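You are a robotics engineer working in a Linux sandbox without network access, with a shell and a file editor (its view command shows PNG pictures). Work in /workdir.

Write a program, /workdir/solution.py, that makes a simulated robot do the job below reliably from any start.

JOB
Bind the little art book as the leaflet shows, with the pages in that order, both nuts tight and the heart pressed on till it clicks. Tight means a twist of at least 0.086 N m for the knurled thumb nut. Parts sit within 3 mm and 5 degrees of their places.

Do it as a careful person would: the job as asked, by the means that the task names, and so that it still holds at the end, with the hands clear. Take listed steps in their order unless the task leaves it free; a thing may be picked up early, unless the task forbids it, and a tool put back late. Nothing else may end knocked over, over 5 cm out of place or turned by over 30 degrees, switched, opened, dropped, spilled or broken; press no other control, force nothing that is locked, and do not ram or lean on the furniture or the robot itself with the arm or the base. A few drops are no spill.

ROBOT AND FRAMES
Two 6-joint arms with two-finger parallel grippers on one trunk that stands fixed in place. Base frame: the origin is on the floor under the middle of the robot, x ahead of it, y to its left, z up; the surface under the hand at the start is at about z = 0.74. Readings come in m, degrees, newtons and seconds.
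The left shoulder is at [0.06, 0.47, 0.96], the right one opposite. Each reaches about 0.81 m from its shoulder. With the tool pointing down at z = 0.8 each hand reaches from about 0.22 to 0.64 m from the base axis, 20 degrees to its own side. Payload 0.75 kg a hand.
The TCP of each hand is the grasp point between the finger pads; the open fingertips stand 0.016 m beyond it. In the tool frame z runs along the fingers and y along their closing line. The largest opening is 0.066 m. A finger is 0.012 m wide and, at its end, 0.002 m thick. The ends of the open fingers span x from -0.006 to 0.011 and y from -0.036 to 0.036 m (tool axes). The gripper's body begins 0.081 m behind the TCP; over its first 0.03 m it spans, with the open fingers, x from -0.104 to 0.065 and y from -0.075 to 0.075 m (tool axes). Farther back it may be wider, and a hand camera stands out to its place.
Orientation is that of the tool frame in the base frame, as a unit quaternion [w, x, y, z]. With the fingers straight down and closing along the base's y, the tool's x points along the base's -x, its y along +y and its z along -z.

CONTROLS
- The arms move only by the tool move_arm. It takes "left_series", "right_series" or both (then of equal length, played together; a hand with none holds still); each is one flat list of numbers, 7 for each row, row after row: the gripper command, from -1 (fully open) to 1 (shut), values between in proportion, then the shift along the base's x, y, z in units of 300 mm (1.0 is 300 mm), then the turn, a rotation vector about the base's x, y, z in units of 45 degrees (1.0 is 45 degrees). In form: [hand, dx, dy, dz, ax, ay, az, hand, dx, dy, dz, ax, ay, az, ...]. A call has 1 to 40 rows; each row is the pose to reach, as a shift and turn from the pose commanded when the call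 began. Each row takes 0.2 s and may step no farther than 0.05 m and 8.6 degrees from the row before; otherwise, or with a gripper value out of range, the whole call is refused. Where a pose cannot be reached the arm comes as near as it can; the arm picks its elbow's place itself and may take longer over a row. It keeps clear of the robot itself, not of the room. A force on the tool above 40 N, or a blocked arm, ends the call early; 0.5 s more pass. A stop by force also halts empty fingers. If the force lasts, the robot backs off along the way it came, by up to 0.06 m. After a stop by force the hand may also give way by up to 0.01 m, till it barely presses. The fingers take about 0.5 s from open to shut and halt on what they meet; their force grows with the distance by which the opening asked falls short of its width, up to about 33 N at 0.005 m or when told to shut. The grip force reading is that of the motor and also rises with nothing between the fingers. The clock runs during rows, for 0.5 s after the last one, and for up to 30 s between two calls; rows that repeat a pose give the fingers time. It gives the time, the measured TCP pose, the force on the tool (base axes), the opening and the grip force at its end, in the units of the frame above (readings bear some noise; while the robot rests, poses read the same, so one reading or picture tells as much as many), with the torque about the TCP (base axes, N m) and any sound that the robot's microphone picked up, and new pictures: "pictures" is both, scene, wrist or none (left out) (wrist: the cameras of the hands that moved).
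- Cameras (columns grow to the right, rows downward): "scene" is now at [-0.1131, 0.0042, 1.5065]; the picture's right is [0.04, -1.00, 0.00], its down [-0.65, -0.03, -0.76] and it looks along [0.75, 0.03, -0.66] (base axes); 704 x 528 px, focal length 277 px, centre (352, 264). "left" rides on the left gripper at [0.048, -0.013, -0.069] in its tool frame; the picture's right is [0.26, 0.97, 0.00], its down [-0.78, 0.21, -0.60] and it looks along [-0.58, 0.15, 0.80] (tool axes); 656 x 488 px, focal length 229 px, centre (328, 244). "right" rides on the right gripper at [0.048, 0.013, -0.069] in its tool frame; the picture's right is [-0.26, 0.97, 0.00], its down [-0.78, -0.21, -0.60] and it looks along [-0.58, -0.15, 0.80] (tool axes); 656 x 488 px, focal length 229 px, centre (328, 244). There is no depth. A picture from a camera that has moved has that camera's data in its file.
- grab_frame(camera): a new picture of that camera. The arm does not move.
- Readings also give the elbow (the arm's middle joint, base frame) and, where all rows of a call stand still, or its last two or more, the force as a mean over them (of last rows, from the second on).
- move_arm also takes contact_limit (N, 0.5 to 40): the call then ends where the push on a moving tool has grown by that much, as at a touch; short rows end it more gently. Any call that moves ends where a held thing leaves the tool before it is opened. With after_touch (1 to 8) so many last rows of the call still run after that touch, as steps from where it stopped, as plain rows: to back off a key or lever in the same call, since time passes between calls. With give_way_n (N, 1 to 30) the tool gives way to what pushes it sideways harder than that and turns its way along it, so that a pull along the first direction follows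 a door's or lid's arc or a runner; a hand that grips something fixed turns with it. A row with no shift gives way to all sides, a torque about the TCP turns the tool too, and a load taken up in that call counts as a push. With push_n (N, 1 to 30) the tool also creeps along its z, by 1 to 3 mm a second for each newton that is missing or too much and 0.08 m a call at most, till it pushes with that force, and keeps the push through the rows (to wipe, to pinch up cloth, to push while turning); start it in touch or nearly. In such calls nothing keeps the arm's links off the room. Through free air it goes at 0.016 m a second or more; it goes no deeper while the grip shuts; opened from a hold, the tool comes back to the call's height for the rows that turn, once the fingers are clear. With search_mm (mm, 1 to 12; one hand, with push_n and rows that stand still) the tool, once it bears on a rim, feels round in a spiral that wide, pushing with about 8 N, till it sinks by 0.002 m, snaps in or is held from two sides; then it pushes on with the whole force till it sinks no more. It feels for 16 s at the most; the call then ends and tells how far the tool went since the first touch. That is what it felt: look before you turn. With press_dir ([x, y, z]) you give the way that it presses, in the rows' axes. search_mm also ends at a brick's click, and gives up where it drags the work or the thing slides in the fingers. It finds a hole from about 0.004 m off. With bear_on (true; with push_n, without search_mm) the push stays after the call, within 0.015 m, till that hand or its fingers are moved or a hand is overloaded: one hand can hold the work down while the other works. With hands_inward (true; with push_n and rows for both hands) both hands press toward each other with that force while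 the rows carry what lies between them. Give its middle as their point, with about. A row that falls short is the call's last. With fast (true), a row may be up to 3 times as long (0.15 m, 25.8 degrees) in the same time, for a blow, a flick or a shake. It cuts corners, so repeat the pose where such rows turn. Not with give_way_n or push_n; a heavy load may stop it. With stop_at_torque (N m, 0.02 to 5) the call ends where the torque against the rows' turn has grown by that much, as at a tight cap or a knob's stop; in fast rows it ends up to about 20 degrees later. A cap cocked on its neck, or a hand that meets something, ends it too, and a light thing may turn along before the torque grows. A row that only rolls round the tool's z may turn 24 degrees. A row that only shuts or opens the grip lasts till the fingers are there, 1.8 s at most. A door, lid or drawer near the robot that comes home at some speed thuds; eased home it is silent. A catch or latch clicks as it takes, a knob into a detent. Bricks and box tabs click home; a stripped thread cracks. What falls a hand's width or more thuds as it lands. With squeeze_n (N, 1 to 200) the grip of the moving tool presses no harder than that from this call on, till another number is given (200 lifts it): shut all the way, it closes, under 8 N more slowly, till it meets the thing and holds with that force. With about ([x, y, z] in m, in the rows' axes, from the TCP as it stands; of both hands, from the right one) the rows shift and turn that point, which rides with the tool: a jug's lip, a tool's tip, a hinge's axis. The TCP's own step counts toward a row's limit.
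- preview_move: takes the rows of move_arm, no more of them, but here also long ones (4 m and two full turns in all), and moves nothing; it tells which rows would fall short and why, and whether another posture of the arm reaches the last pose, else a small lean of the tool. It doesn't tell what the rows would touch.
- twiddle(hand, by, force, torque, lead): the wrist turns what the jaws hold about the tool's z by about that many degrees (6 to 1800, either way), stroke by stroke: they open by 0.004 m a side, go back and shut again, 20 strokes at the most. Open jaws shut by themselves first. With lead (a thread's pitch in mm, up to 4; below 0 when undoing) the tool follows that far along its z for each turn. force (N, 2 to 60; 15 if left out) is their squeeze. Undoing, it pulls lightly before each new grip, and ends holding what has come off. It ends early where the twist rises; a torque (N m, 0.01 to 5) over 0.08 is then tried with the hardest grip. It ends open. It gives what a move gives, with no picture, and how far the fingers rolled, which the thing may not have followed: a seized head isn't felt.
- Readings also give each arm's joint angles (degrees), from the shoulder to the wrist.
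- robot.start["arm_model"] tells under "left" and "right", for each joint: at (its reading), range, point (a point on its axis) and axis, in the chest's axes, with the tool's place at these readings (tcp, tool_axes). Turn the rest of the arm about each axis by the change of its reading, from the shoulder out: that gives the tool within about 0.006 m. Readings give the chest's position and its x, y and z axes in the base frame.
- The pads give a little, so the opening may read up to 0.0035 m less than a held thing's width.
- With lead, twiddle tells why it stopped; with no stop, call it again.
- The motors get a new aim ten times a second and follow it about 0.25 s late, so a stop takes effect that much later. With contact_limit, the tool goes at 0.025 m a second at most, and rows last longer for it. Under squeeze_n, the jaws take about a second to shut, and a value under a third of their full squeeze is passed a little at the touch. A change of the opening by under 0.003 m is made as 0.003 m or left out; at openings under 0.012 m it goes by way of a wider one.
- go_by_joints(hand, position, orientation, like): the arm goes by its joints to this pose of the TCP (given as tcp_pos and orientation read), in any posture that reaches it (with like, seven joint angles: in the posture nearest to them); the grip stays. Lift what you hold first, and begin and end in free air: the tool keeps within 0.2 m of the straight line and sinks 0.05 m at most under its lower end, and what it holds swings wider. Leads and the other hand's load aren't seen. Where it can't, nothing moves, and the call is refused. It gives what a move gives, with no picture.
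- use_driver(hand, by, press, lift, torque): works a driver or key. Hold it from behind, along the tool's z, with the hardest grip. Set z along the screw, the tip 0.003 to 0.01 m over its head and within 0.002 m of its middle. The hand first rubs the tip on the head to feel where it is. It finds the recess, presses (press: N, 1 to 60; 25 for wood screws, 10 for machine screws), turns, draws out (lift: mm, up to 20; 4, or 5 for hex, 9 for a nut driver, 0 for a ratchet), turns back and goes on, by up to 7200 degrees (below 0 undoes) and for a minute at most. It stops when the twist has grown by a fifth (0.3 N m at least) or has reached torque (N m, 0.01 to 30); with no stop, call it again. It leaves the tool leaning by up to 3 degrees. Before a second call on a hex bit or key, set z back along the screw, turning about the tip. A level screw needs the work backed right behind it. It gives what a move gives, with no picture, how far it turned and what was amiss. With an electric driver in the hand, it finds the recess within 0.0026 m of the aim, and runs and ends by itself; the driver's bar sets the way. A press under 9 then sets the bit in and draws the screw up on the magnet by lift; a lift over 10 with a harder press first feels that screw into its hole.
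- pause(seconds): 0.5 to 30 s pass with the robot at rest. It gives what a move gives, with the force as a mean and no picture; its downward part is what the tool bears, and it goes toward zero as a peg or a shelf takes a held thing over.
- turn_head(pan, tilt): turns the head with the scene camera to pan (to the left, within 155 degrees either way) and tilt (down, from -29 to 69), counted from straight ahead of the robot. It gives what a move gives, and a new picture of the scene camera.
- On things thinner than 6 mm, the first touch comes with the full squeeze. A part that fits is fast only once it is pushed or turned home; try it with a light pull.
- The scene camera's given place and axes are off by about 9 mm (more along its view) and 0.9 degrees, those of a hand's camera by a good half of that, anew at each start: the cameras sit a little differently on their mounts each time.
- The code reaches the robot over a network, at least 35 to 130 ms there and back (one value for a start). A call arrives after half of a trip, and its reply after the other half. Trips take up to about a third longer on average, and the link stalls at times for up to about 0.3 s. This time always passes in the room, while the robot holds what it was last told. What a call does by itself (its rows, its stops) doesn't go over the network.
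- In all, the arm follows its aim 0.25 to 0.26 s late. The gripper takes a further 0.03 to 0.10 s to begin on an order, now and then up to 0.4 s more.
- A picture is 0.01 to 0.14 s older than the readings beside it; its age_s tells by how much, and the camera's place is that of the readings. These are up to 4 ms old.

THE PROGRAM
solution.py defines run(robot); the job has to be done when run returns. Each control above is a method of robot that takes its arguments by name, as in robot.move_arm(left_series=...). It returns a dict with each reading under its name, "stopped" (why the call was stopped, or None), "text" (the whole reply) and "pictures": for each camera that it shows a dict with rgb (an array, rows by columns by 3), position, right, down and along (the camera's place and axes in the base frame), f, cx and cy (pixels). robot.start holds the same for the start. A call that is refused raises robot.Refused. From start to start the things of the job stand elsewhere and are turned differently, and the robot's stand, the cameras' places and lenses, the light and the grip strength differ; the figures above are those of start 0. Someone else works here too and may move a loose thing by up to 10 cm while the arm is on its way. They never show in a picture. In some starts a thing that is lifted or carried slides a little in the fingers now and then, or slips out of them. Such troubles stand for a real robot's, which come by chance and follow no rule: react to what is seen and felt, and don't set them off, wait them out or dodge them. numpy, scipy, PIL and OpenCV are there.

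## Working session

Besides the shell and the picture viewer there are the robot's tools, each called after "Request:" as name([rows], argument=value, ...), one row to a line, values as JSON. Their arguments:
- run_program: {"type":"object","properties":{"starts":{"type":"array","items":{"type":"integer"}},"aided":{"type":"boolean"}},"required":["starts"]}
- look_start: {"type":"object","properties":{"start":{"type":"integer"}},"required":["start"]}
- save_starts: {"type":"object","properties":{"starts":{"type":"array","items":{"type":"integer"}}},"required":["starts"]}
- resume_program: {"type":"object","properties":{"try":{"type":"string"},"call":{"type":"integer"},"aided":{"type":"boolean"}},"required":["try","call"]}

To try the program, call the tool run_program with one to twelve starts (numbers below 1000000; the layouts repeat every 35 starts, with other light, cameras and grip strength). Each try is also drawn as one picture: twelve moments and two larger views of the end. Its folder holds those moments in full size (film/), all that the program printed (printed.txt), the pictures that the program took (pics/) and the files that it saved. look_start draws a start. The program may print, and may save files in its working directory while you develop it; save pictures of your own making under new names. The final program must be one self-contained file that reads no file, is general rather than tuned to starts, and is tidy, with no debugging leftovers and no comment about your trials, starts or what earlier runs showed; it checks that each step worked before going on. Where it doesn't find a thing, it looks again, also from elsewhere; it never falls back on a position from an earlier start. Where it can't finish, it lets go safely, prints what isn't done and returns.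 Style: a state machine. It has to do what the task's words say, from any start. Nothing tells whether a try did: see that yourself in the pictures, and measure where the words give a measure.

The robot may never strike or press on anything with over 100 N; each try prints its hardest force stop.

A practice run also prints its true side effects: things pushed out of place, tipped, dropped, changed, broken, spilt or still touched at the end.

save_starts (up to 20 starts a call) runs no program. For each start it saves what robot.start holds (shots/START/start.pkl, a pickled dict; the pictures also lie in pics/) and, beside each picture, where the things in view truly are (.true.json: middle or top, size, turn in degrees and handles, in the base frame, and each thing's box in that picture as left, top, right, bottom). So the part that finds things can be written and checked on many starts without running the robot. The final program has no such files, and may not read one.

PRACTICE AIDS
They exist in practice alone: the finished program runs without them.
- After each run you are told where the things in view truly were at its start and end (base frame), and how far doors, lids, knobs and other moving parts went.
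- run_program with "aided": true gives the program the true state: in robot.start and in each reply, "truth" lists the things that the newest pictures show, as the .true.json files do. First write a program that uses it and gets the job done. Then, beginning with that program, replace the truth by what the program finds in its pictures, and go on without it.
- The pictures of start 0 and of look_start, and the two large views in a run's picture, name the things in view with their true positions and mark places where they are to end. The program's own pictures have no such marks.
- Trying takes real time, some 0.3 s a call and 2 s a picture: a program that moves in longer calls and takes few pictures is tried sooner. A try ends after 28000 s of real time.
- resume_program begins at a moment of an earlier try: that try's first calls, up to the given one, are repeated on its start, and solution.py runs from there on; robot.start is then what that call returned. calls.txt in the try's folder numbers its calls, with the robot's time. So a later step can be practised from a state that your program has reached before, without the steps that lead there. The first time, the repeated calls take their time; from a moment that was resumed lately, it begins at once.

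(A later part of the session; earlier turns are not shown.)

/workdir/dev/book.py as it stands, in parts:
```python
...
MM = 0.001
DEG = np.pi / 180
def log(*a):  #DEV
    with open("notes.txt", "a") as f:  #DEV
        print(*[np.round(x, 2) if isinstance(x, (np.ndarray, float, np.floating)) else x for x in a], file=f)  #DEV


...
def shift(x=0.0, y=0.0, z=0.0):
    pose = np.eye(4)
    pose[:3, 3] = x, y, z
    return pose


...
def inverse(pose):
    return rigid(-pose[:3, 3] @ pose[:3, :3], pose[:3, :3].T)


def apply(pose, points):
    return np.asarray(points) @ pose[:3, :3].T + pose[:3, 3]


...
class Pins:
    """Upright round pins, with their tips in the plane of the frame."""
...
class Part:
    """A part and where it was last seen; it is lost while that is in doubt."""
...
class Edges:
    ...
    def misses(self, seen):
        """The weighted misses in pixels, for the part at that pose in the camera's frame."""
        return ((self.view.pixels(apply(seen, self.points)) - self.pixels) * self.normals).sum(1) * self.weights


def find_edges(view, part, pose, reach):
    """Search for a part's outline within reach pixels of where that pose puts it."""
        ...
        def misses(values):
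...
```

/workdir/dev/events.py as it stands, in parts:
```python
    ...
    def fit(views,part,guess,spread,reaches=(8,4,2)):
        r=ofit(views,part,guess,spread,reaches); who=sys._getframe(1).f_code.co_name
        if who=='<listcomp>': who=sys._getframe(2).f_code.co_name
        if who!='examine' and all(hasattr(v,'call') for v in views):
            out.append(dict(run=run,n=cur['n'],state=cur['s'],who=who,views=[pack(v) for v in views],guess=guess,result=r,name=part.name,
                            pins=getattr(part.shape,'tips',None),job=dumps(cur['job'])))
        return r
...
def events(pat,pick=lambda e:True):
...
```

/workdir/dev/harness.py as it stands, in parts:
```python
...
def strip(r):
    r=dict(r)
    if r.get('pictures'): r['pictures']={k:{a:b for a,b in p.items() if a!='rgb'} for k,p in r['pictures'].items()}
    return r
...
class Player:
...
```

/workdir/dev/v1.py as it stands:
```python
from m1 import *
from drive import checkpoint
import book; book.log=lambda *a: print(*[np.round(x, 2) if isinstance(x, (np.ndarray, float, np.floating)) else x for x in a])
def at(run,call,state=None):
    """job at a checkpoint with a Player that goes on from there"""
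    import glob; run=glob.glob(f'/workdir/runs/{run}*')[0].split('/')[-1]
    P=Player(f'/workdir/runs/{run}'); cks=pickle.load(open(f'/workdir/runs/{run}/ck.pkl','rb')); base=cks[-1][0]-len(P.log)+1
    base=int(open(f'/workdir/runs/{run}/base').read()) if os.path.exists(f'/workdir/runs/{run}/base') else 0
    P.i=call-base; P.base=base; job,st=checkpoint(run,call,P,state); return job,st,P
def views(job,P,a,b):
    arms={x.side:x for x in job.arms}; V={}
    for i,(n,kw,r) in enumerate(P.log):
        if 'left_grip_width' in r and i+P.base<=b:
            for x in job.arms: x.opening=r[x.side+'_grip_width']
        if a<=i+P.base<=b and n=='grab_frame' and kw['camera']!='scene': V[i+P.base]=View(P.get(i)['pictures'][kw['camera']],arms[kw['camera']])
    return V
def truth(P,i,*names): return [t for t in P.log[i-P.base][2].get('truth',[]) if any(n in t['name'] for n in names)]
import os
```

View /tmp/m.png

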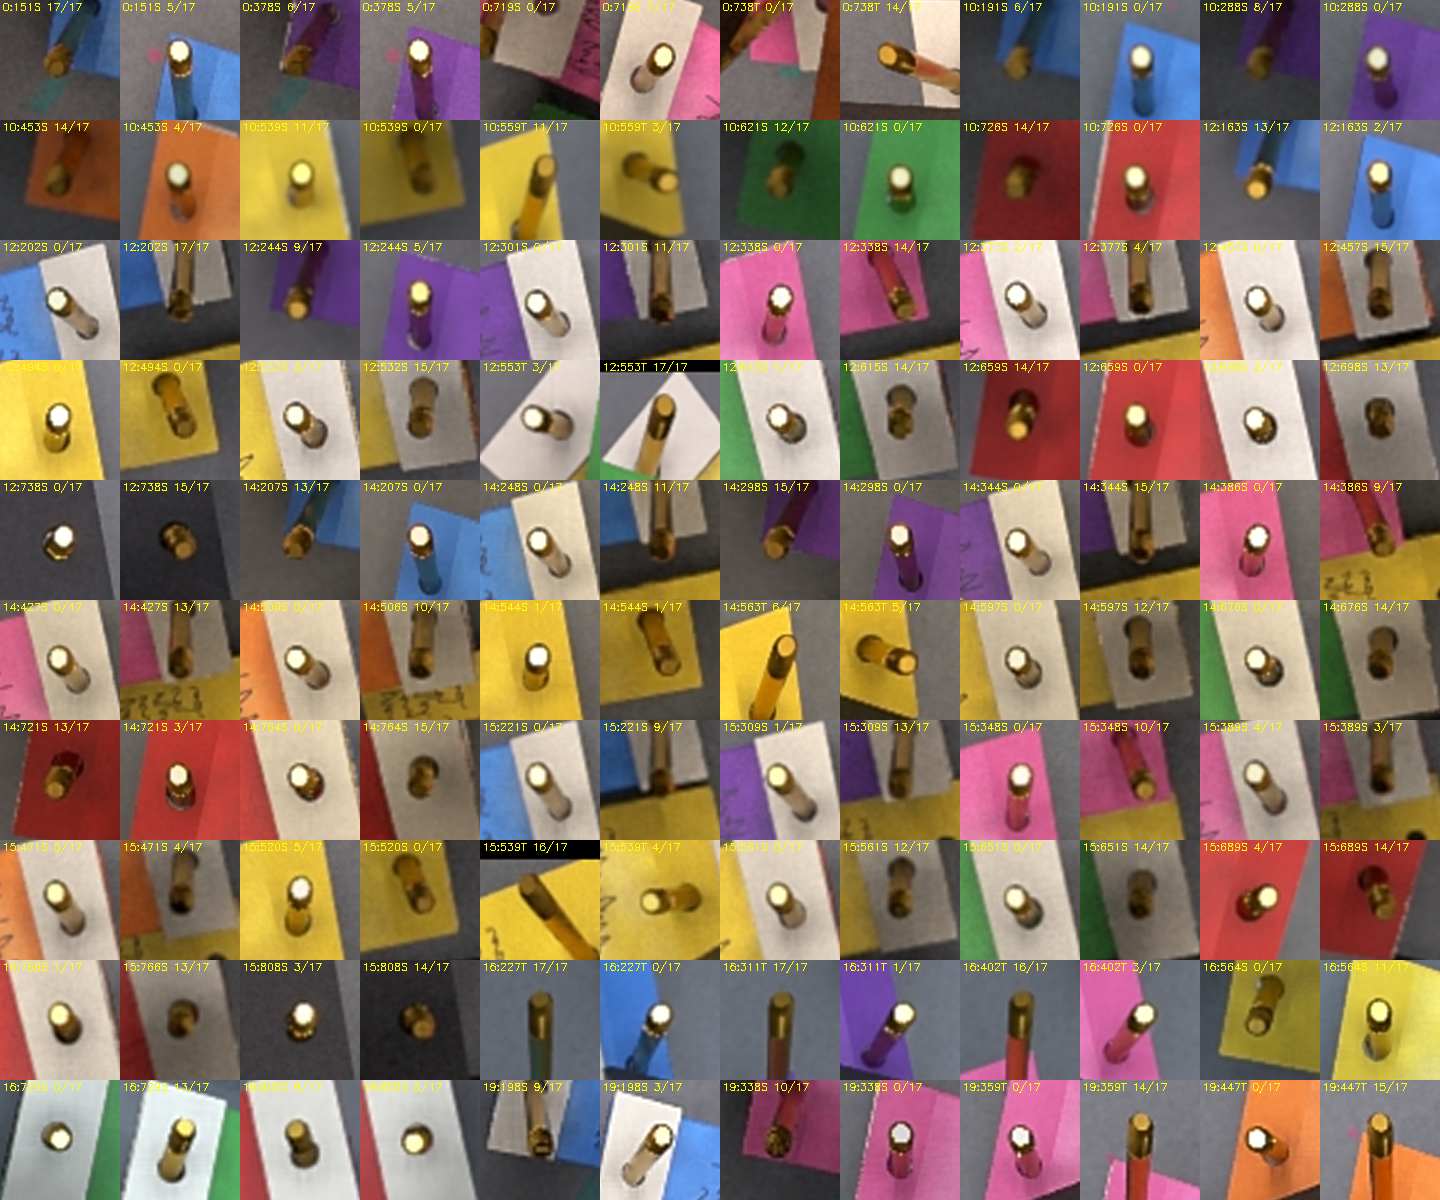

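```bash
cd /workdir/dev; cat > s13.py <<'E'
from events import *
import book
op=book.presence
def mk(scale,n):
    def pres(colours,names):
        if names: return op(colours,names)
        l=np.log(np.maximum(colours,0)+.15)
        return np.tanh(np.linalg.norm(l-l[:,-n:].mean(1,keepdims=True),axis=-1)/scale)
    return pres
spread=np.array([0.7*MM,0.7*MM,0.5*MM,1e-4,1e-4,0.8*DEG])
EV=list((dict(e,P=None,job=None),len(job.seats),V[0]) for e,job,V in events('038*',lambda e:e['who']=='find_posts' and len(e['pins'])==2))
def per(v,T,pins,col,r):
    sh=[]
    for p in pins:
        ed=find_edges(v,Part('p',Pins(p[None],r,5*MM),col),T,2); sh.append((abs(ed.misses(inverse(v.camera)@T))<2.5).sum()/max(ed.expected,1))
    return min(sh)
for scale,n,r in((.5,5,2.2),(.8,5,2.2),(.5,5,2.4),(.8,8,2.4),(1.2,5,2.4)):
    book.presence=mk(scale,n); R=[]
    for e,k,v in EV:
        bad=e['run'].endswith('start0') and e['n']>660
        T,c,s=fit([v],Part('p',Pins(e['pins'],r*MM,5*MM),()),e['guess'],spread,(4,3,2))
        off=e['guess']@shift(y=8*MM); To,_,_=fit([v],Part('p',Pins(e['pins'],r*MM,5*MM),()),off,spread,(4,3,2))
        d=(apply(T,e['pins'])-apply(e['result'][0],e['pins']))*1000
        R.append((e['state']=='THREAD',bad,per(v,T,e['pins'],(),r*MM),per(v,e['result'][0],e['pins'],('brass',),2.2*MM),np.hypot(d[:,0],d[:,1]).max(),d[0,2],per(v,To,e['pins'][:1],(),r*MM)))
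    R=np.array(R,float); print(scale,n,r)
    for st in(1,0):
        g=(R[:,0]==st)&(R[:,1]==0); b=(R[:,0]==st)&(R[:,1]==1); o=g&(R[:,3]>.6)
        print('  ',st,'good',np.percentile(R[g,2],[0,2,5,10,25,50]),'bad',np.sort(R[b,2])[-4:],'off',np.percentile(R[g,6],[50,75,90,97]),'diff',np.percentile(R[o,4],[50,90,100]),R[o,5].mean().round(2))
E
python3 s13.py
```

```text
0.5 5 2.2
   1 good [0.29 0.41 0.43 0.47 0.59 0.65] bad [0.18 0.18 0.24 0.24] off [0.   0.12 0.35 0.57] diff [0.24 0.69 1.26] 0.45
   0 good [0.18 0.24 0.35 0.41 0.47 0.59] bad [0.18 0.24 0.24 0.35] off [0.24 0.29 0.35 0.47] diff [0.31 0.55 0.9 ] 1.26
0.8 5 2.2
   1 good [0.41 0.46 0.47 0.53 0.59 0.71] bad [0.06 0.06 0.12 0.12] off [0.   0.08 0.35 0.57] diff [0.2  0.76 1.28] 0.35
   0 good [0.24 0.29 0.41 0.46 0.53 0.59] bad [0.12 0.12 0.24 0.59] off [0.24 0.29 0.35 0.52] diff [0.24 0.53 0.75] 1.1
0.5 5 2.4
   1 good [0.35 0.41 0.54 0.62 0.71 0.82] bad [0.12 0.18 0.18 0.18] off [0.   0.12 0.29 0.45] diff [0.21 0.73 1.37] 0.1
   0 good [0.24 0.34 0.41 0.47 0.53 0.71] bad [0.18 0.18 0.18 0.47] off [0.21 0.29 0.35 0.52] diff [0.27 0.45 0.6 ] 0.76
0.8 8 2.4
   1 good [0.47 0.52 0.59 0.62 0.76 0.82] bad [0.12 0.13 0.18 0.18] off [0.   0.12 0.35 0.47] diff [0.18 0.59 1.3 ] -0.01
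   0 good [0.24 0.29 0.35 0.46 0.53 0.71] bad [0.18 0.18 0.24 0.65] off [0.24 0.29 0.35 0.52] diff [0.24 0.5  0.79] 0.55
1.2 5 2.4
   1 good [0.24 0.41 0.47 0.53 0.65 0.76] bad [0.06 0.06 0.13 0.18] off [0.   0.12 0.24 0.35] diff [0.21 0.66 1.32] 0.03
   0 good [0.06 0.24 0.29 0.41 0.47 0.59] bad [0.12 0.18 0.24 0.59] off [0.12 0.29 0.35 0.47] diff [0.28 0.51 0.61] 0.67
```

```bash
cd /workdir; for s in 9 15; do echo == $s; awk '/PLAN nut left direct|PLAN nut right direct/{f=1} f' runs/038_start$s/notes.txt | grep -v "  home \|homed\|lifted\|seen\|sunk\|gripped\|^@.*\(TIGHTEN\|LOOK\|PICK\)" | cut -c1-170 | head -${N:-130}; done
```

```text
== 9
PLAN nut left direct [369.73  88.68 757.5 ] [320.42  90.91 813.  ] 0.01
   examine nut 2 42 0.66 [2.59] [369.68  91.47 756.39] [ -0.25  -2.57 -91.76]
@ 784 SCREW 625
  in hand 14 0.88 [-0.01  0.78 -0.05] [0. 0. 0.]
  beside 21.73 [-6.  6. 20.] 0.0
  in hand 14 0.88 [ 0.16 -0.01  0.01] [ 0. -0. -0.]
  book 36 1.0 [-0.3  -0.12 -0.46] [-0.49 -1.59  0.35]
  posts 12 0.71 [ 0.73 -0.68 -0.11] -0.57
  started [ 1.64 -0.98 -0.69]
@ 821 PLAN 674
  book 104 0.94 [-1.19  0.56 -2.87] [-0.26  0.52  0.15]
  nut 0 0.0 [-36.    0.   15.5]
@ 827 SEARCH 679
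   examine front cover 2 77 0.65 [2.04 2.1  2.08 2.1 ] [320.4   54.59 799.03] [ -0.13   0.08 -88.34]
   examine nut 2 42 0.81 [2.48] [356.8   91.11 757.36] [ 9.46 -0.98 17.11]
  searched 0.12 4 []
@ 839 LOCATE 685
   examine front cover 2 121 0.86 [2.08 2.03 2.03 2.05] [320.69  54.72 799.11] [  0.08  -0.27 -88.26]
  located [ 0.28  0.13 -2.39] [-0.26 -0.09  0.08]
@ 844 PLAN 687
PLAN nut left direct [356.62  92.04 757.44] [319.59  90.7  813.  ] 0.0
   examine nut 2 51 0.8 [2.9] [356.01  92.62 758.81] [-0.81 -3.35 17.13]
@ 861 SCREW 697
  in hand 10 0.67 [-0.81 -0.99 -0.07] [ 0.  0. -0.]
  beside 23.32 [ 0. 12. 20.] -0.0
  in hand 12 0.92 [-0.08  0.07 -0.06] [0. 0. 0.]
  book 37 1.0 [ 0.59 -0.07 -0.39] [-0.45 -1.38  0.19]
  posts 12 0.71 [ 0.52 -0.12  0.07] -0.43
  started [0.34 0.37 1.49]
@ 875 PLAN 739
  book 94 0.85 [-0.95 -0.28 -2.8 ] [-0.39  0.31 -0.1 ]
  nut 39 0.61 [-36.     0.06  19.61]
@ 894 PLAN 792
  book 97 0.88 [ 0.57 -0.48 -2.27] [-0.1   0.08 -0.6 ]
  nut 40 0.62 [-35.7    0.26  19.7 ]
@ 914 PLAN 844
  book 96 0.86 [ 0.16  0.22 -3.08] [-0.39  0.65 -0.46]
  nut 30 0.47 [-31.51  -0.88  11.33]
   STOPPED stopped in row 10 (left hand): the torque grew by the amount asked; the commanded pose is now the measured one []
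@ 933 PLAN 874
  book 106 0.94 [ 0.53 -0.32 -2.71] [-0.4   0.45 -0.35]
  nut 1 0.02 [-37.83  -2.23  14.73]
@ 938 SEARCH 878
   examine front cover 2 77 0.66 [2.09 1.58 2.09 2.11] [321.78  53.51 799.13] [ -0.41   0.07 -90.15]
   examine nut 2 17 0.27 [0.01] [311.47 -35.68 752.98] [ 5.23  1.72 17.27]
   examine nut 2 17 0.27 [0.01] [311.47 -35.68 752.98] [ 5.23  1.72 17.27]
   examine nut 4 9 0.09 [0.36] [290.13  90.87 752.03] [-2.69  2.82 -0.07]
   examine nut 2 35 0.55 [2.88] [316.23  78.86 814.15] [ 5.42 -1.87 -0.09]
  searched 0.12 4 []
@ 950 LOCATE 887
   examine front cover 2 129 0.91 [2.   1.69 2.06 2.06] [321.93  53.66 799.09] [  0.31  -0.46 -89.98]
  located [ 0.15  0.15 -2.41] [-0.46 -0.31  0.17]
@ 955 PLAN 890
PLAN nut left by_stop [316.23  78.86 814.15] [369.73  88.68 757.5 ] 0.16
   examine nut 2 40 0.62 [3.21] [316.04  77.04 816.48] [7.34 2.51 0.4 ]
@ 972 SET_DOWN 904
  in hand 5 0.31 [-0.12 -1.31 -0.02] [-0. -0.  0.]
  set down 3.67
@ 983 PLAN 919
PLAN nut left direct [369.73  88.68 757.5 ] [321.92  89.66 813.  ] 0.0
   examine nut 2 47 0.73 [2.6] [371.46  87.97 759.71] [  3.83  -3.   -91.86]
@ 1000 SCREW 929
  in hand 5 0.36 [-1.78 -0.4  -0.1 ] [ 0.  0. -0.]
SETBACK SCREW Setback('the nut does not show in the hand') 
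@ 1001 RECOVER 930
@ 1002 SCREW 931
  in hand 7 0.47 [-2.01 -0.68 -0.08] [-0. -0. -0.]
SETBACK SCREW Setback('the nut does not show in the hand') 
@ 1003 RECOVER 931
@ 1004 SCREW 932
  in hand 6 0.4 [-2.07 -0.63 -0.05] [-0. -0. -0.]
SETBACK SCREW Setback('the nut does not show in the hand') 
@ 1005 RECOVER 932
@ 1006 SET_DOWN 933
  in hand 7 0.47 [-1.37  0.01 -0.06] [-0.  0.  0.]
  set down 0.47
@ 1019 SEARCH 949
   examine nut 1 28 0.88 [3.64] [370.39  90.04 751.55] [  0.49   0.49 -91.86]
   examine front cover 2 108 0.88 [1.74 2.1  2.12 2.12] [321.79  53.72 799.65] [  1.67   0.2  -89.97]
  searched 0.12 4 []
@ 1031 LOCATE 957
   examine front cover 2 126 0.89 [2.1  1.99 1.98 2.01] [321.84  53.92 799.43] [  0.23  -0.14 -89.95]
  located [ 0.05  0.2  -2.07] [-0.14 -0.23  0.03]
@ 1036 PLAN 959
PLAN nut left by_stop [605.89  48.34 752.08] [331.28 139.88 757.5 ] 2.93
   examine nut 2 57 0.89 [3.43] [605.97  48.75 750.67] [ 4.04  5.09 17.18]
@ 1063 SET_DOWN 987
  in hand 8 0.4 [-0.68 -0.53 -0.01] [-0.  0. -0.]
  set down 0.12
@ 1073 PLAN 999
PLAN nut left direct [331.28 139.88 757.5 ] [321.81  89.92 813.  ] 0.0
   examine nut 2 43 0.67 [2.58] [329.24 140.81 756.73] [  0.64  -2.15 -91.77]
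@ 1090 SCREW 1015
  in hand 10 0.59 [-0.31  0.17 -0.01] [ 0. -0.  0.]
  beside 23.32 [ 0. 12. 20.] -0.0
  in hand 15 0.88 [ 0.03 -0.1   0.03] [-0.  0. -0.]
  book 37 0.97 [ 0.69 -0.06 -0.35] [-0.42 -1.26  0.18]
  posts 11 0.65 [ 0.51 -0.15  0.09] -0.43
  started [ 0.08 -0.09 -3.61]
@ 1106 PLAN 1060
  book 96 0.83 [ 0.12  1.57 -2.89] [-0.14  0.24  0.49]
  nut 33 0.52 [-36.01  -0.33  14.15]
@ 1125 PLAN 1098
  book 91 0.81 [-0.01 -0.28 -2.65] [-0.17  0.38 -0.13]
  nut 33 0.52 [-36.    -0.17  13.75]
@ 1144 PLAN 1137
  book 94 0.83 [ 0.72  0.01 -2.65] [-0.    0.28 -0.41]
  nut 36 0.56 [-36.08  -0.51  12.57]
@ 1163 PLAN 1187
  book 94 0.83 [ 0.41 -0.43 -2.68] [-0.05  0.23 -0.31]
  nut 36 0.56 [-36.34  -0.43  11.39]
@ 1183 PLAN 1232
  book 94 0.83 [ 0.36 -0.04 -2.33] [-0.16  0.45 -0.12]
  nut 40 0.62 [-35.87  -0.46  11.53]
@ 1203 PLAN 1265
  book 92 0.82 [ 0.55 -0.13 -2.31] [-0.11  0.18 -0.24]
  nut 37 0.58 [-36.25  -0.31  10.43]
@ 1224 PLAN 1297
  book 99 0.88 [-0.36 -0.03 -2.56] [-0.92  0.62 -0.62]
  nut 36 0.56 [-35.74  -0.06  10.07]
  firm before left 316 tw -0.02 [-0.1  0.7 12. ] 20.2 23.9 [325.92  90.87 819.25] [-92.0]
   STOPPED stopped in row 30 (left hand): the torque grew by the amount asked; the commanded pose is now the measured one []
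  firm stop left 125 tw -0.13 [-0.2  0.8 -0.4] 19.7 23.9 [322.09  92.86 815.81] [-104.0]
  firm before left 125 tw 0.02 [ 0.5 -0.3 10.6] 19.7 23.9 [322.09  92.96 815.52] [-104.0]
  firm free left 106 tw 0.05 [ 0.5 -1.1 13.9] 19.7 23.9 [321.7   93.38 815.03] [-104.0]
  firm before left 106 tw -0.02 [ 0.  -0.3 13.1] 19.7 23.7 [321.69  93.39 815.03] [-104.0]
   STOPPED stopped in row 14 (left hand): the torque grew by the amount asked; the commanded pose is now the measured one []
  firm stop left 26 tw -0.15 [-0.1  0.9  2.6] 19.7 24.2 [321.68  94.2  815.13] [-105.0]
  firm before left 26 tw -0.02 [-1.1  0.7 12.5] 19.7 24.3 [321.68  94.09 814.92] [-105.0]
   STOPPED stopped in row 3 (left hand): the torque grew by the amount asked; the commanded pose is now the measured one []
== 15
PLAN nut left direct [476.41 320.33 757.42] [289.97 118.98 813.  ] 0.01
   examine nut 2 52 0.81 [3.13] [476.54 319.95 757.61] [1.78 1.24 0.08]
@ 826 SCREW 699
  in hand 14 0.82 [-0.11 -0.46 -0.04] [-0. -0. -0.]
  beside 23.32 [ 0. 12. 20.] -0.0
  in hand 15 0.88 [ 0.05 -0.08  0.04] [0. 0. 0.]
  book 42 0.95 [-0.16 -1.12 -0.31] [-0.33 -1.01 -0.46]
  posts 15 0.88 [0.73 0.15 0.04] -0.62
  started [-0.61 -0.15 -2.38]
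@ 840 PLAN 741
  book 111 0.87 [-1.49 -0.44 -1.38] [ 0.01 -0.22  0.48]
  nut 36 0.56 [-36.03   0.35  16.21]
@ 859 PLAN 795
  book 100 0.81 [-0.14 -1.11 -1.21] [ 0.19 -0.85 -0.36]
  nut 38 0.59 [-36.28   0.59  15.37]
@ 879 PLAN 852
  book 96 0.79 [-0.11 -1.05 -0.81] [ 0.09 -0.8  -0.37]
  nut 36 0.56 [-36.11   0.15  14.69]
@ 898 PLAN 903
  book 105 0.85 [-0.15 -0.63 -1.11] [-0.12  0.17 -0.05]
  nut 38 0.59 [-35.74  -0.03  15.42]
@ 917 PLAN 955
  book 101 0.81 [-0.89 -0.72 -1.62] [-0.39  0.51  0.6 ]
  nut 34 0.53 [-35.85   0.11  13.22]
@ 936 PLAN 1008
  book 106 0.88 [-0.2  -0.95 -1.59] [-0.46  0.37 -0.09]
  nut 33 0.52 [-35.66   0.05  12.69]
@ 956 PLAN 1060
  book 90 0.74 [-0.88 -0.69 -1.61] [-0.73 -0.12 -0.18]
  nut 35 0.55 [-35.63   0.59  10.64]
  firm before left 316 tw -0.03 [ 0.7 -1.8 16.2] 19.5 33.7 [287.87 111.92 818.56] [-88.0]
   STOPPED stopped in row 25 (left hand): the torque grew by the amount asked; the commanded pose is now the measured one []
  firm stop left 158 tw -0.18 [-1.   0.   1.2] 19.5 32.8 [287.76 112.41 818.35] [-88.0]
  firm before left 158 tw -0.01 [ 1.8 -1.8 13.2] 19.5 32.3 [287.76 112.8  818.06] [-88.0]
   STOPPED stopped in row 3 (left hand): the torque grew by the amount asked; the commanded pose is now the measured one []
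  firm stop left 153 tw -0.07 [0.4 0.7 2.2] 19.5 33.1 [287.56 112.91 817.96] [-88.0]
  firm before left 153 tw -0.03 [ 0.9 -1.6 13.8] 19.5 32.9 [287.65 113.23 817.76] [-88.0]
   STOPPED stopped in row 3 (left hand): the torque grew by the amount asked; the commanded pose is now the measured one []
  firm stop left 150 tw -0.17 [-0.7  1.2  1.6] 19.5 32.9 [287.46 113.34 817.86] [-88.0]
@ 990 LOCATE 1145
   examine front cover 2 122 0.8 [1.48 1.94 2.14 2.14] [287.96  78.2  800.16] [ -1.39  -0.83 -87.91]
  located [-0.82  1.72 -1.34] [-0.88  1.36 -0.21]
@ 995 PLAN 1149
PLAN nut left direct [308.28 191.28 757.5 ] [289.27  42.22 813.  ] 0.01
   examine nut 2 53 0.83 [2.56] [308.53 192.05 757.55] [ -0.62  -0.85 -92.89]
@ 1013 SCREW 1160
  in hand 17 1.0 [-0.13 -0.31 -0.06] [ 0.  0. -0.]
  beside 23.32 [ 0. 12. 20.] 0.0
  in hand 11 0.65 [ 0.13 -0.08  0.07] [ 0.  0. -0.]
  book 36 0.9 [ 0.25 -0.31 -1.66] [-0.53  0.72 -0.19]
  posts 11 0.65 [ 1.02 -2.38 -0.37] 0.74
  started [-1.16 -0.44 -0.22]
@ 1039 PLAN 1204
  book 120 0.79 [ 0.    1.99 -1.88] [-0.57  0.76 -0.68]
  nut 25 0.39 [40.09 -1.46  7.64]
@ 1058 PLAN 1244
  book 32 0.21 [-5.48  1.94 -4.89] [ -3.74 -14.25  -2.56]
SETBACK TIGHTEN Setback('the book is not where it was') 
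@ 1064 RECOVER 1249
@ 1065 SEARCH 1249
   examine front cover 1 3 0.07 [0.13 1.82 0.11 1.78] [284.35  75.23 801.14] [  0.06  -0.02 -85.46]
   examine heart 2 20 0.57 [1.94] [207.79  51.26 755.87] [   4.46   18.43 -162.67]
   examine front cover 1 12 0.23 [1.45 1.97 1.99 1.09] [264.26  87.56 754.  ] [-0.    0.   68.91]
   examine front cover 1 20 0.36 [0.03 2.02 1.89 2.07] [ 243.86 -125.95  752.68] [ -1.65   0.   177.12]
   examine front cover 2 48 0.4 [0.12 0.54 0.5  0.42] [ 348.03 -137.99  743.31] [ -1.22   0.14 177.15]
   examine front cover 1 12 0.16 [0.07 1.3  1.17 1.04] [269.96 -39.91 755.5 ] [   1.65   -2.85 -109.67]
   examine front cover 1 25 0.33 [0.07 2.01 0.58 1.22] [273.23 206.94 754.  ] [  0.    0.  -93.1]
   examine front cover 2 68 0.48 [0.21 0.7  1.82 0.67] [387.7    2.5  758.77] [ 8.17  0.05 -3.  ]
   examine front cover 3 2 0.01 [0.29 0.83 0.62 0.7 ] [429.04 139.32 754.03] [  0.     0.03 -93.21]
   examine front cover 1 12 0.23 [1.45 1.97 1.99 1.09] [264.26  87.56 754.  ] [-0.    0.   68.91]
   examine front cover 1 19 0.35 [0.03 2.02 1.88 2.06] [ 241.62 -124.61  754.  ] [  0.    -0.01 176.99]
   examine front cover 1 12 0.23 [1.45 1.97 1.99 1.09] [264.26  87.56 754.  ] [-0.    0.   68.91]
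   examine front cover 1 20 0.36 [0.03 2.02 1.89 2.07] [ 243.86 -125.95  752.68] [ -1.65   0.   177.12]
   examine front cover 2 48 0.4 [0.12 0.54 0.5  0.42] [ 348.03 -137.99  743.31] [ -1.22   0.14 177.15]
   examine front cover 1 12 0.16 [0.07 1.3  1.17 1.04] [269.96 -39.91 755.5 ] [   1.65   -2.85 -109.67]
   examine front cover 1 25 0.33 [0.07 2.01 0.58 1.22] [273.23 206.94 754.  ] [  0.    0.  -93.1]
   examine front cover 2 68 0.48 [0.21 0.7  1.82 0.67] [387.7    2.5  758.77] [ 8.17  0.05 -3.  ]
   examine front cover 3 2 0.01 [0.29 0.83 0.62 0.7 ] [429.04 139.32 754.03] [  0.     0.03 -93.21]
   examine front cover 1 12 0.23 [1.45 1.97 1.99 1.09] [264.26  87.56 754.  ] [-0.    0.   68.91]
   examine front cover 1 19 0.35 [0.03 2.02 1.88 2.06] [ 241.62 -124.61  754.  ] [  0.    -0.01 176.99]
   examine front cover 1 12 0.29 [0.53 1.96 1.37 1.81] [257.76  80.56 802.53] [ 0.6   0.34 68.91]
   examine front cover 1 31 0.44 [0.07 2.07 1.98 2.04] [278.99 -85.77 803.49] [-0.06  0.19 -3.11]
   examine front cover 1 35 0.46 [0.06 1.86 0.67 1.57] [285.5  193.69 803.46] [ -0.24   0.05 -93.05]
   examine front cover 1 28 0.42 [0.06 1.57 1.49 1.58] [234.14 -43.35 801.16] [-0.98  1.33 87.32]
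   examine front cover 2 34 0.42 [0.18 0.44 0.46 0.4 ] [409.82 280.27 762.  ] [ -6.2  -10.07 -13.37]
   examine front cover 1 22 0.34 [0.1  1.06 0.49 0.71] [431.61 -47.74 800.83] [ 0.31  1.35 -2.56]
   examine front cover 1 5 0.09 [0.21 0.41 0.14 0.  ] [430.27  -0.47 803.57] [  -2.64   -0.01 -177.9 ]
   examine front cover 1 12 0.29 [0.53 1.96 1.37 1.81] [257.76  80.56 802.53] [ 0.6   0.34 68.91]
   examine front cover 1 38 0.57 [0.04 1.9  1.77 2.01] [273.46 -82.64 804.2 ] [ -1.17   3.94 -94.08]
   examine front cover 1 18 0.46 [1.   2.   1.73 1.92] [299.68  62.39 813.53] [  -0.77   -1.79 -111.08]
   examine front cover 1 37 0.49 [0.09 1.97 0.97 1.69] [ 280.59 -109.67  813.33] [-0.09  0.26 -3.21]
   examine front cover 1 37 0.49 [0.06 1.76 0.67 1.85] [287.56 181.97 813.98] [ -0.04   0.31 -93.09]
   examine front cover 1 13 0.21 [2.85 0.8  1.3  0.19] [196.21 -35.74 811.43] [ 0.89 -0.1  87.39]
   examine front cover 1 7 0.1 [0.06 1.63 1.62 1.6 ] [292.42 -52.64 809.71] [  -2.67    2.13 -105.67]
   examine front cover 1 23 0.37 [0.11 1.01 0.39 0.88] [418.56 -45.28 813.52] [ 0.56  0.05 -2.38]
   examine front cover 1 22 0.35 [0.11 0.71 0.47 0.64] [362.06 232.43 813.5 ] [-0.   -0.   -3.13]
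   examine front cover 1 18 0.46 [1.   2.   1.73 1.92] [299.68  62.39 813.53] [  -0.77   -1.79 -111.08]
   examine front cover 1 25 0.37 [0.04 1.91 1.65 1.51] [ 274.82 -103.35  813.43] [ -0.11   0.01 -93.06]
  searched 0.12 4 ['front cover']
@ 1078 LOCATE 1261
   examine front cover 2 11 0.07 [0.28 1.96 1.17 1.64] [289.97  74.35 802.91] [  0.09   0.97 -88.67]
@ 1084 SEARCH 1267
   examine heart 3 53 0.57 [2.09] [207.41  50.63 753.65] [   0.94   18.76 -165.46]
   examine front cover 3 44 0.23 [0.17 0.85 1.57 1.27] [222.42  17.55 754.08] [ 0.14 -1.95 86.63]
   examine front cover 2 40 0.27 [0.17 0.8  1.08 0.78] [358.13  12.25 751.5 ] [  0.63   0.62 177.11]
   examine front cover 2 47 0.36 [0.14 1.   0.7  0.23] [351.53   4.82 752.26] [ 0.16  0.01 -2.96]
   examine front cover 3 9 0.04 [0.2  1.25 0.9  1.66] [282.12 143.86 755.32] [ -0.74   1.43 -50.42]
   examine front cover 1 14 0.28 [0.07 1.42 0.84 0.  ] [256.59 -90.47 753.89] [ -0.41  -0.04 -93.22]
   examine front cover 2 3 0.02 [0.11 1.06 0.36 0.91] [348.43 205.51 753.87] [-0.01  0.06 83.76]
   examine front cover 3 70 0.36 [0.15 1.11 1.54 1.1 ] [267.47   9.17 750.55] [-2.07 -0.12 -2.86]
   examine front cover 3 62 0.31 [0.25 1.76 1.37 1.33] [305.91  52.35 757.94] [   0.04    1.39 -110.65]
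   examine front cover 4 43 0.18 [0.16 1.54 0.49 0.83] [263.68  75.54 750.86] [  6.85  -0.11 -93.02]
   examine front cover 1 5 0.08 [0.1  1.22 1.18 1.31] [269.69 -63.33 754.88] [ -0.62  -1.78 -46.3 ]
   examine front cover 2 3 0.02 [0.11 1.06 0.36 0.91] [348.43 205.51 753.87] [-0.01  0.06 83.76]
   examine front cover 3 125 0.71 [1.8  1.82 2.12 2.13] [307.15  62.24 799.99] [  -1.4    -1.   -110.56]
  searched 0.12 4 []
@ 1096 LOCATE 1276
   examine front cover 2 108 0.76 [1.89 1.85 2.09 2.05] [306.92  62.2  799.9 ] [  -1.49   -1.13 -110.72]
  located [-0.23 -0.04 -1.6 ] [-0.53  1.79 -0.17]
@ 1101 PLAN 1278
  book 113 0.82 [ 0.09  0.18 -2.75] [ 0.26  1.67 -0.16]
  nut 4 0.06 [36.23 -0.94 12.73]
@ 1106 SEARCH 1280
   examine front cover 2 100 0.7 [1.61 1.87 2.16 2.14] [306.76  62.52 800.4 ] [  -1.28   -0.67 -110.86]
   examine heart 1 23 0.74 [1.85] [207.3   49.12 751.56] [  -2.39   18.28 -166.02]
   examine nut 3 11 0.11 [0.69] [306.96  87.73 752.95] [-5.29 -0.91 17.23]
   examine nut 2 8 0.12 [1.12] [258.5   54.36 751.91] [-3.73  2.58 -0.08]
   examine nut 2 7 0.11 [0.38] [282.03  44.65 754.58] [ 0.05 -0.37 17.19]
   examine nut 2 12 0.19 [0.25] [273.91  94.6  747.05] [ 0.85 -4.23 17.16]
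   examine nut 2 8 0.12 [1.83] [304.11  30.12 801.03] [ 4.1  -7.92 -0.28]
```

```bash
cd /workdir; for s in 3 9 10 12 14 15 16 19; do echo == $s; grep "firm \|started\|SETBACK" runs/038_start$s/notes.txt | grep -v "firm before.* [0-9]\{1,2\} tw\|firm before.* [12][0-9][0-9] tw" | sed 's/  firm //; s/left //; s/  */ /g' | cut -c1-110 | awk '{printf "%s\n",$0}' | python3 -c "
import sys,re
o=[]
for l in sys.stdin:
    m=re.match(r'(\w+) (?:right )?(-?\d+) tw (\S+) \[.*?\] (\S+) (\S+) \[(.*?)\] \[(.*)\]',l)
    if m: o.append(('\n   ' if m[1]=='before' else '')+f'{m[1][0]}{m[2]}:{m[3]}[{m[7]}]'+(f'g{m[5]}' if m[1]=='before' else ''))
    else: o.append('\n'+l.strip()[:60])
print(' '.join(o))
"; done
```

```text
== 3

started [ 1.08 -0.75 -3.22] 
   b316:0.0[-87.0]g33.0 s185:-0.07[-88.0] s179:-0.0[-88.0] s174:-0.11[-88.0] 
started [ 0.63 -0.24 -2.58] 
   b316:0.02[-96.0]g32.7 s259:-0.16[-97.0] s257:-0.13[-96.0] s254:-0.16[-96.0] 
   b316:0.02[-96.0]g33.2 s304:-0.12[-94.0] 
   b304:-0.03[-94.0]g32.5 s298:-0.2[-94.0] f279:0.08[-94.0] s156:-0.08[-99.0] s152:-0.16[-100.0] s150:-0.14[-100.0]
== 9

started [ 1.64 -0.98 -0.69] 
started [0.34 0.37 1.49] 
SETBACK SCREW Setback('the nut does not show in the hand') 
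SETBACK SCREW Setback('the nut does not show in the hand') 
SETBACK SCREW Setback('the nut does not show in the hand') 
started [ 0.08 -0.09 -3.61] 
   b316:-0.02[-92.0]g23.9 s125:-0.13[-104.0] f106:0.05[-104.0] s26:-0.15[-105.0] s20:-0.09[-105.0] s17:-0.17[-105.0]
== 10

started [ 0.38 -0.95 -3.44] 
   b316:0.02[-85.0]g33.0 f1:0.18[-101.0] 
SETBACK TIGHTEN Setback('the book is not where it was') 
   b316:-0.0[-101.0]g32.8 s313:-0.09[-101.0] 
   b313:0.01[-101.0]g32.4 s310:-0.14[-101.0] 
   b310:0.04[-101.0]g32.8 f291:0.22[-101.0] s277:-0.1[-104.0] s273:-0.05[-104.0] s270:-0.1[-105.0]
== 12

started [ 1.09 2.61 -1.97] 
   b316:-0.02[-87.0]g23.4 s97:-0.08[-88.0] s94:-0.13[-88.0] s89:-0.07[-88.0] 
started [ 0.87 0.77 -3.63] 
   b316:0.01[-89.0]g23.1 s142:-0.17[-91.0] s136:-0.04[-91.0] s133:-0.14[-91.0] 
   b315:0.02[-91.0]g23.0 s312:-0.07[-91.0] 
   b312:0.04[-92.0]g23.3 s311:-0.1[-92.0] 
   b311:0.04[-92.0]g23.8 f291:0.03[-92.0] s261:-0.11[-92.0] s258:-0.14[-92.0] s255:-0.11[-91.0]
== 14

started [ 0.37 -1.63 -2.75] 
   b316:0.02[-95.0]g25.8 f1:0.17[-95.0] 
   b317:0.02[-95.0]g26.1 s105:-0.13[-96.0] s101:-0.09[-96.0] s99:-0.11[-96.0] 
started [ 0.05 -0.11 -2.62] 
   b315:-0.03[-99.0]g26.7 s257:-0.11[-100.0] f238:0.0[-100.0] s64:-0.08[-102.0] s60:-0.12[-102.0] s57:-0.09[-102.0] 
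   b317:0.02[-102.0]g25.7 s290:-0.14[-105.0] s285:-0.08[-105.0] s282:-0.16[-105.0]
== 15

SETBACK PICK Setback('there is no room for the hand') 
started [-0.61 -0.15 -2.38] 
   b316:-0.03[-88.0]g33.7 s158:-0.18[-88.0] s153:-0.07[-88.0] s150:-0.17[-88.0] 
started [-1.16 -0.44 -0.22] 
SETBACK TIGHTEN Setback('the book is not where it was') 
started [-0.52 -1.02 -2.92] 
   b316:-0.03[-126.0]g33.3 s295:-0.15[-126.0] s289:-0.13[-126.0] s283:-0.16[-126.0] 
   b316:-0.01[-126.0]g32.7 s292:-0.1[-125.0] s291:-0.1[-125.0] f272:0.14[-125.0] s174:-0.15[-128.0] s169:-0.05[-128.0] s168:-0.09[-127.0]
== 16

SETBACK PICK Setback('the fingers have not closed on the hea 
started [-0.27 -1.13 -4.06] 
   b316:0.01[-81.0]g32.7 f1:0.2[-86.0] 
   b316:0.04[-87.0]g32.7 s312:-0.07[-88.0] 
   b312:0.03[-88.0]g32.8 s311:-0.12[-89.0] 
   b311:0.07[-89.0]g33.0 s303:-0.12[-91.0] 
SETBACK SCREW Setback('the nut does not show in the hand') 
SETBACK SCREW Setback('the nut does not show in the hand') 
SETBACK SCREW Setback('the nut does not show in the hand') 
started [ 0.58 -1.78 -3.89] 
   b316:0.0[-96.0]g33.4 f1:0.3[-117.0] 
SETBACK TIGHTEN Setback('the book is not where it was') 
   b317:0.0[-118.0]g33.2 s313:-0.11[-114.0] 
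   b313:-0.03[-114.0]g33.1 s310:-0.06[-114.0] 
   b310:-0.0[-114.0]g32.6 s302:-0.05[-114.0] 
   b316:-0.0[-115.0]g33.0 s313:-0.06[-113.0] 
   b313:-0.0[-113.0]g33.2 s310:-0.1[-113.0] 
   b310:0.02[-113.0]g33.0 s307:-0.14[-113.0]
== 19

started [ 0.55 0.27 -2.91] 
   b316:-0.03[-88.0]g32.4 s183:-0.1[-88.0] s171:-0.14[-88.0] s163:-0.02[-89.0] 
started [ 1.54 -0.23 -2.53] 
   b316:0.03[-94.0]g32.9 s251:-0.14[-94.0] s248:-0.16[-94.0] s243:-0.15[-94.0] 
   b316:0.01[-94.0]g32.8 s301:-0.12[-92.0] 
   b301:0.04[-92.0]g32.4 s292:-0.17[-92.0] s289:-0.18[-92.0]
```

```bash
cd /workdir; ls runs/038_start3 runs/038_start3/film; cat runs/038_start3/printed.txt | tail -5; cd dev; cat > /tmp/a.py <<'E'
import sys; sys.path.insert(0,'/workdir/dev')
from v1 import *
P=Player('/workdir/runs/038_start3'); P.base=0
last=None
for i,(n,kw,r) in enumerate(P.log):
    if i>880 and 'truth' in r:
        ts=[t for t in r['truth'] if 'nut' in t['name'] or 'front' in t['name']]
        s=[(t['name'],t['centre'],t.get('yaw')) for t in ts]
        if s!=last and n=='grab_frame' and i<1080: print(i,n,len(r['truth']),s)
        last=s
print(P.log[1000][2]['truth'])
E
python3 /tmp/a.py | cut -c1-1500 | tail -32
```

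```text
runs/038_start3:
base
calls.txt
ck.pkl
events.pkl
film
film.png
notes.txt
pics
printed.txt
rec.pkl
solution.py

runs/038_start3/film:
00_0s.png
01_49s.png
02_100s.png
03_177s.png
04_282s.png
05_437s.png
06_704s.png
07_868s.png
08_1073s.png
09_1328s.png
10_1644s.png
11_1926s.png
The book is bound.
[{'name': 'back cover', 'centre': [0.322, 0.033, 0.777], 'size': [0.11, 0.058, 0.061], 'yaw': -88.0, 'tilt': 0, 'foot_top_z': [0.746, 0.807]}, {'name': 'painted page', 'centre': [0.322, 0.033, 0.755], 'size': [0.11, 0.058, 0.006], 'yaw': -88.0, 'tilt': 0, 'foot_top_z': [0.752, 0.758]}, {'name': 'spacer strip', 'centre': [0.342, 0.033, 0.776], 'size': [0.11, 0.018, 0.004], 'yaw': -88.0, 'tilt': 1, 'foot_top_z': [0.773, 0.778]}, {'name': 'painted page', 'centre': [0.323, 0.033, 0.762], 'size': [0.11, 0.058, 0.006], 'yaw': -88.0, 'tilt': 0, 'foot_top_z': [0.758, 0.765]}, {'name': 'spacer strip', 'centre': [0.342, 0.033, 0.788], 'size': [0.11, 0.018, 0.004], 'yaw': -88.0, 'tilt': 1, 'foot_top_z': [0.785, 0.791]}, {'name': 'painted page', 'centre': [0.323, 0.033, 0.768], 'size': [0.11, 0.058, 0.006], 'yaw': -88.0, 'tilt': 0, 'foot_top_z': [0.765, 0.772]}, {'name': 'spacer strip', 'centre': [0.342, 0.034, 0.795], 'size': [0.11, 0.018, 0.004], 'yaw': -88.0, 'tilt': 2, 'foot_top_z': [0.792, 0.798]}, {'name': 'painted page', 'centre': [0.322, 0.033, 0.775], 'size': [0.11, 0.058, 0.006], 'yaw': -88.0, 'tilt': 0, 'foot_top_z': [0.771, 0.778]}, {'name': 'spacer strip', 'centre': [0.342, 0.034, 0.782], 'size': [0.11, 0.018, 0.004], 'yaw': -88.0, 'tilt': 1, 'foot_top_z': [0.779, 0.785]}, {'name': 'painted page', 'centre': [0.322, 0.033, 0.781], 'size': [0.11, 0.058, 0.006], 'yaw': -88.0, 'tilt': 1, 'foot_top_z': [0.777, 0.785]}, {'name': 'spacer strip', 'centre': [0.343, 0.033, 0.769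], 'si
```

```bash
cd /workdir/dev; cat > /tmp/a.py <<'E'
import sys; sys.path.insert(0,'/workdir/dev')
from v1 import *
for run in (3,9,12,14,15,16,19,10):
  P=Player(f'/workdir/runs/038_start{run}'); P.base=0
  last=None; out=[]
  for i,(n,kw,r) in enumerate(P.log):
    if i>780 and 'truth' in r:
        ts=[t for t in r['truth'] if 'nut' in t['name'] and t['centre'][2]>.8]
        if ts and n=='grab_frame': out.append((i,[(t['yaw'],t['centre'][2]) for t in ts]))
  print(run,out[:40])
P=Player(f'/workdir/runs/038_start3')
print([(t['name'],t['foot_top_z'],t['tilt']) for t in P.log[1000][2]['truth']])
print(P.log[1000][2]['text'])
E
python3 /tmp/a.py | cut -c1-1200; ls ../runs | head -60 | tr '\n' ' '
```

```text
3 []
9 []
12 []
14 []
15 []
16 []
19 []
10 []
[('back cover', [0.746, 0.807], 0), ('painted page', [0.752, 0.758], 0), ('spacer strip', [0.773, 0.778], 1), ('painted page', [0.758, 0.765], 0), ('spacer strip', [0.785, 0.791], 1), ('painted page', [0.765, 0.772], 0), ('spacer strip', [0.792, 0.798], 2), ('painted page', [0.771, 0.778], 0), ('spacer strip', [0.779, 0.785], 1), ('painted page', [0.777, 0.785], 1), ('spacer strip', [0.767, 0.771], 0), ('painted page', [0.783, 0.792], 1), ('spacer strip', [0.761, 0.765], 0), ('painted page', [0.789, 0.798], 1), ('spacer strip', [0.754, 0.758], 0), ('front cover', [0.795, 0.807], 2)]
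t: 1356.5
left_tcp_pos: [0.3408, 0.071, 0.8168]
left_orientation: [0.005, 0.344, 0.939, 0.018]
left_force: [-2.0, 1.6, -1.0]
left_mean force: [-0.83, 1.09, -0.47]
left_ft_torque: [-0.03, -0.06, 0.05]
left_grip_width: 0.0336
left_gripper_force: 0.1
left_joint angles: [55.7, 37.2, 0.0, 82.1, -2.3, 61.5, 16.5]
left_elbow: [0.189, 0.281, 1.1631]
right_tcp_pos: [0.2959, -0.5038, 1.0322]
right_orientation: [-0.01, 0.016, 1.0, -0.012]
right_force: [0.1, 0.3, -0.3]
right_mean force: [0.24, -0.21, 0.0]
right_ft_torque: [-0.02, 0.0, -0.03]
right_grip_width: 0.066
right_gripper_force: 0.1
right_joint angles: [-7.0, -22.0, 0.0, 117.4, -1.5, 85.5, -5.0]
right_elbow: [0.0032, -0.4631, 1.2609]
left joints allow a turn about the tool's z of: [190.0, -150.0]
chest position: [0.0, -0.0001, 0.9602]
chest axes: [[1.0, 0.0, 0.0], [0.0, 1.0, 0.0], [0.0, 0.0, 1.0]]
head pan, tilt: [8.0, 50.0]
002_start1 003_start0 004_start1 005_start1 006_start1 006_start2 006_start3 006_start7 007_start1 008_start1 008_start7 009_start7 010_start7 011_start7 012_start0 012_start10 012_start11 012_start14 012_start4 012_start7 013_start14 014_start0 014_start10 014_start11 014_start2 014_start4 014_start7 015_start10 015_start14 016_start14 017_start14 018_start15 019_start14 020_start14 021_start14 022_start14 023_start14 024_start14 025_start14 026_start14 027_start14 028_start14 029_start14 030_start14 031_start14 032_start14 033_start0 034_start0 035_start14 036_start0 036_start1 036_start11 036_start14 036_start15 036_start17 036_start4 036_start7 037_start15 037_start17 037_start4 
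```

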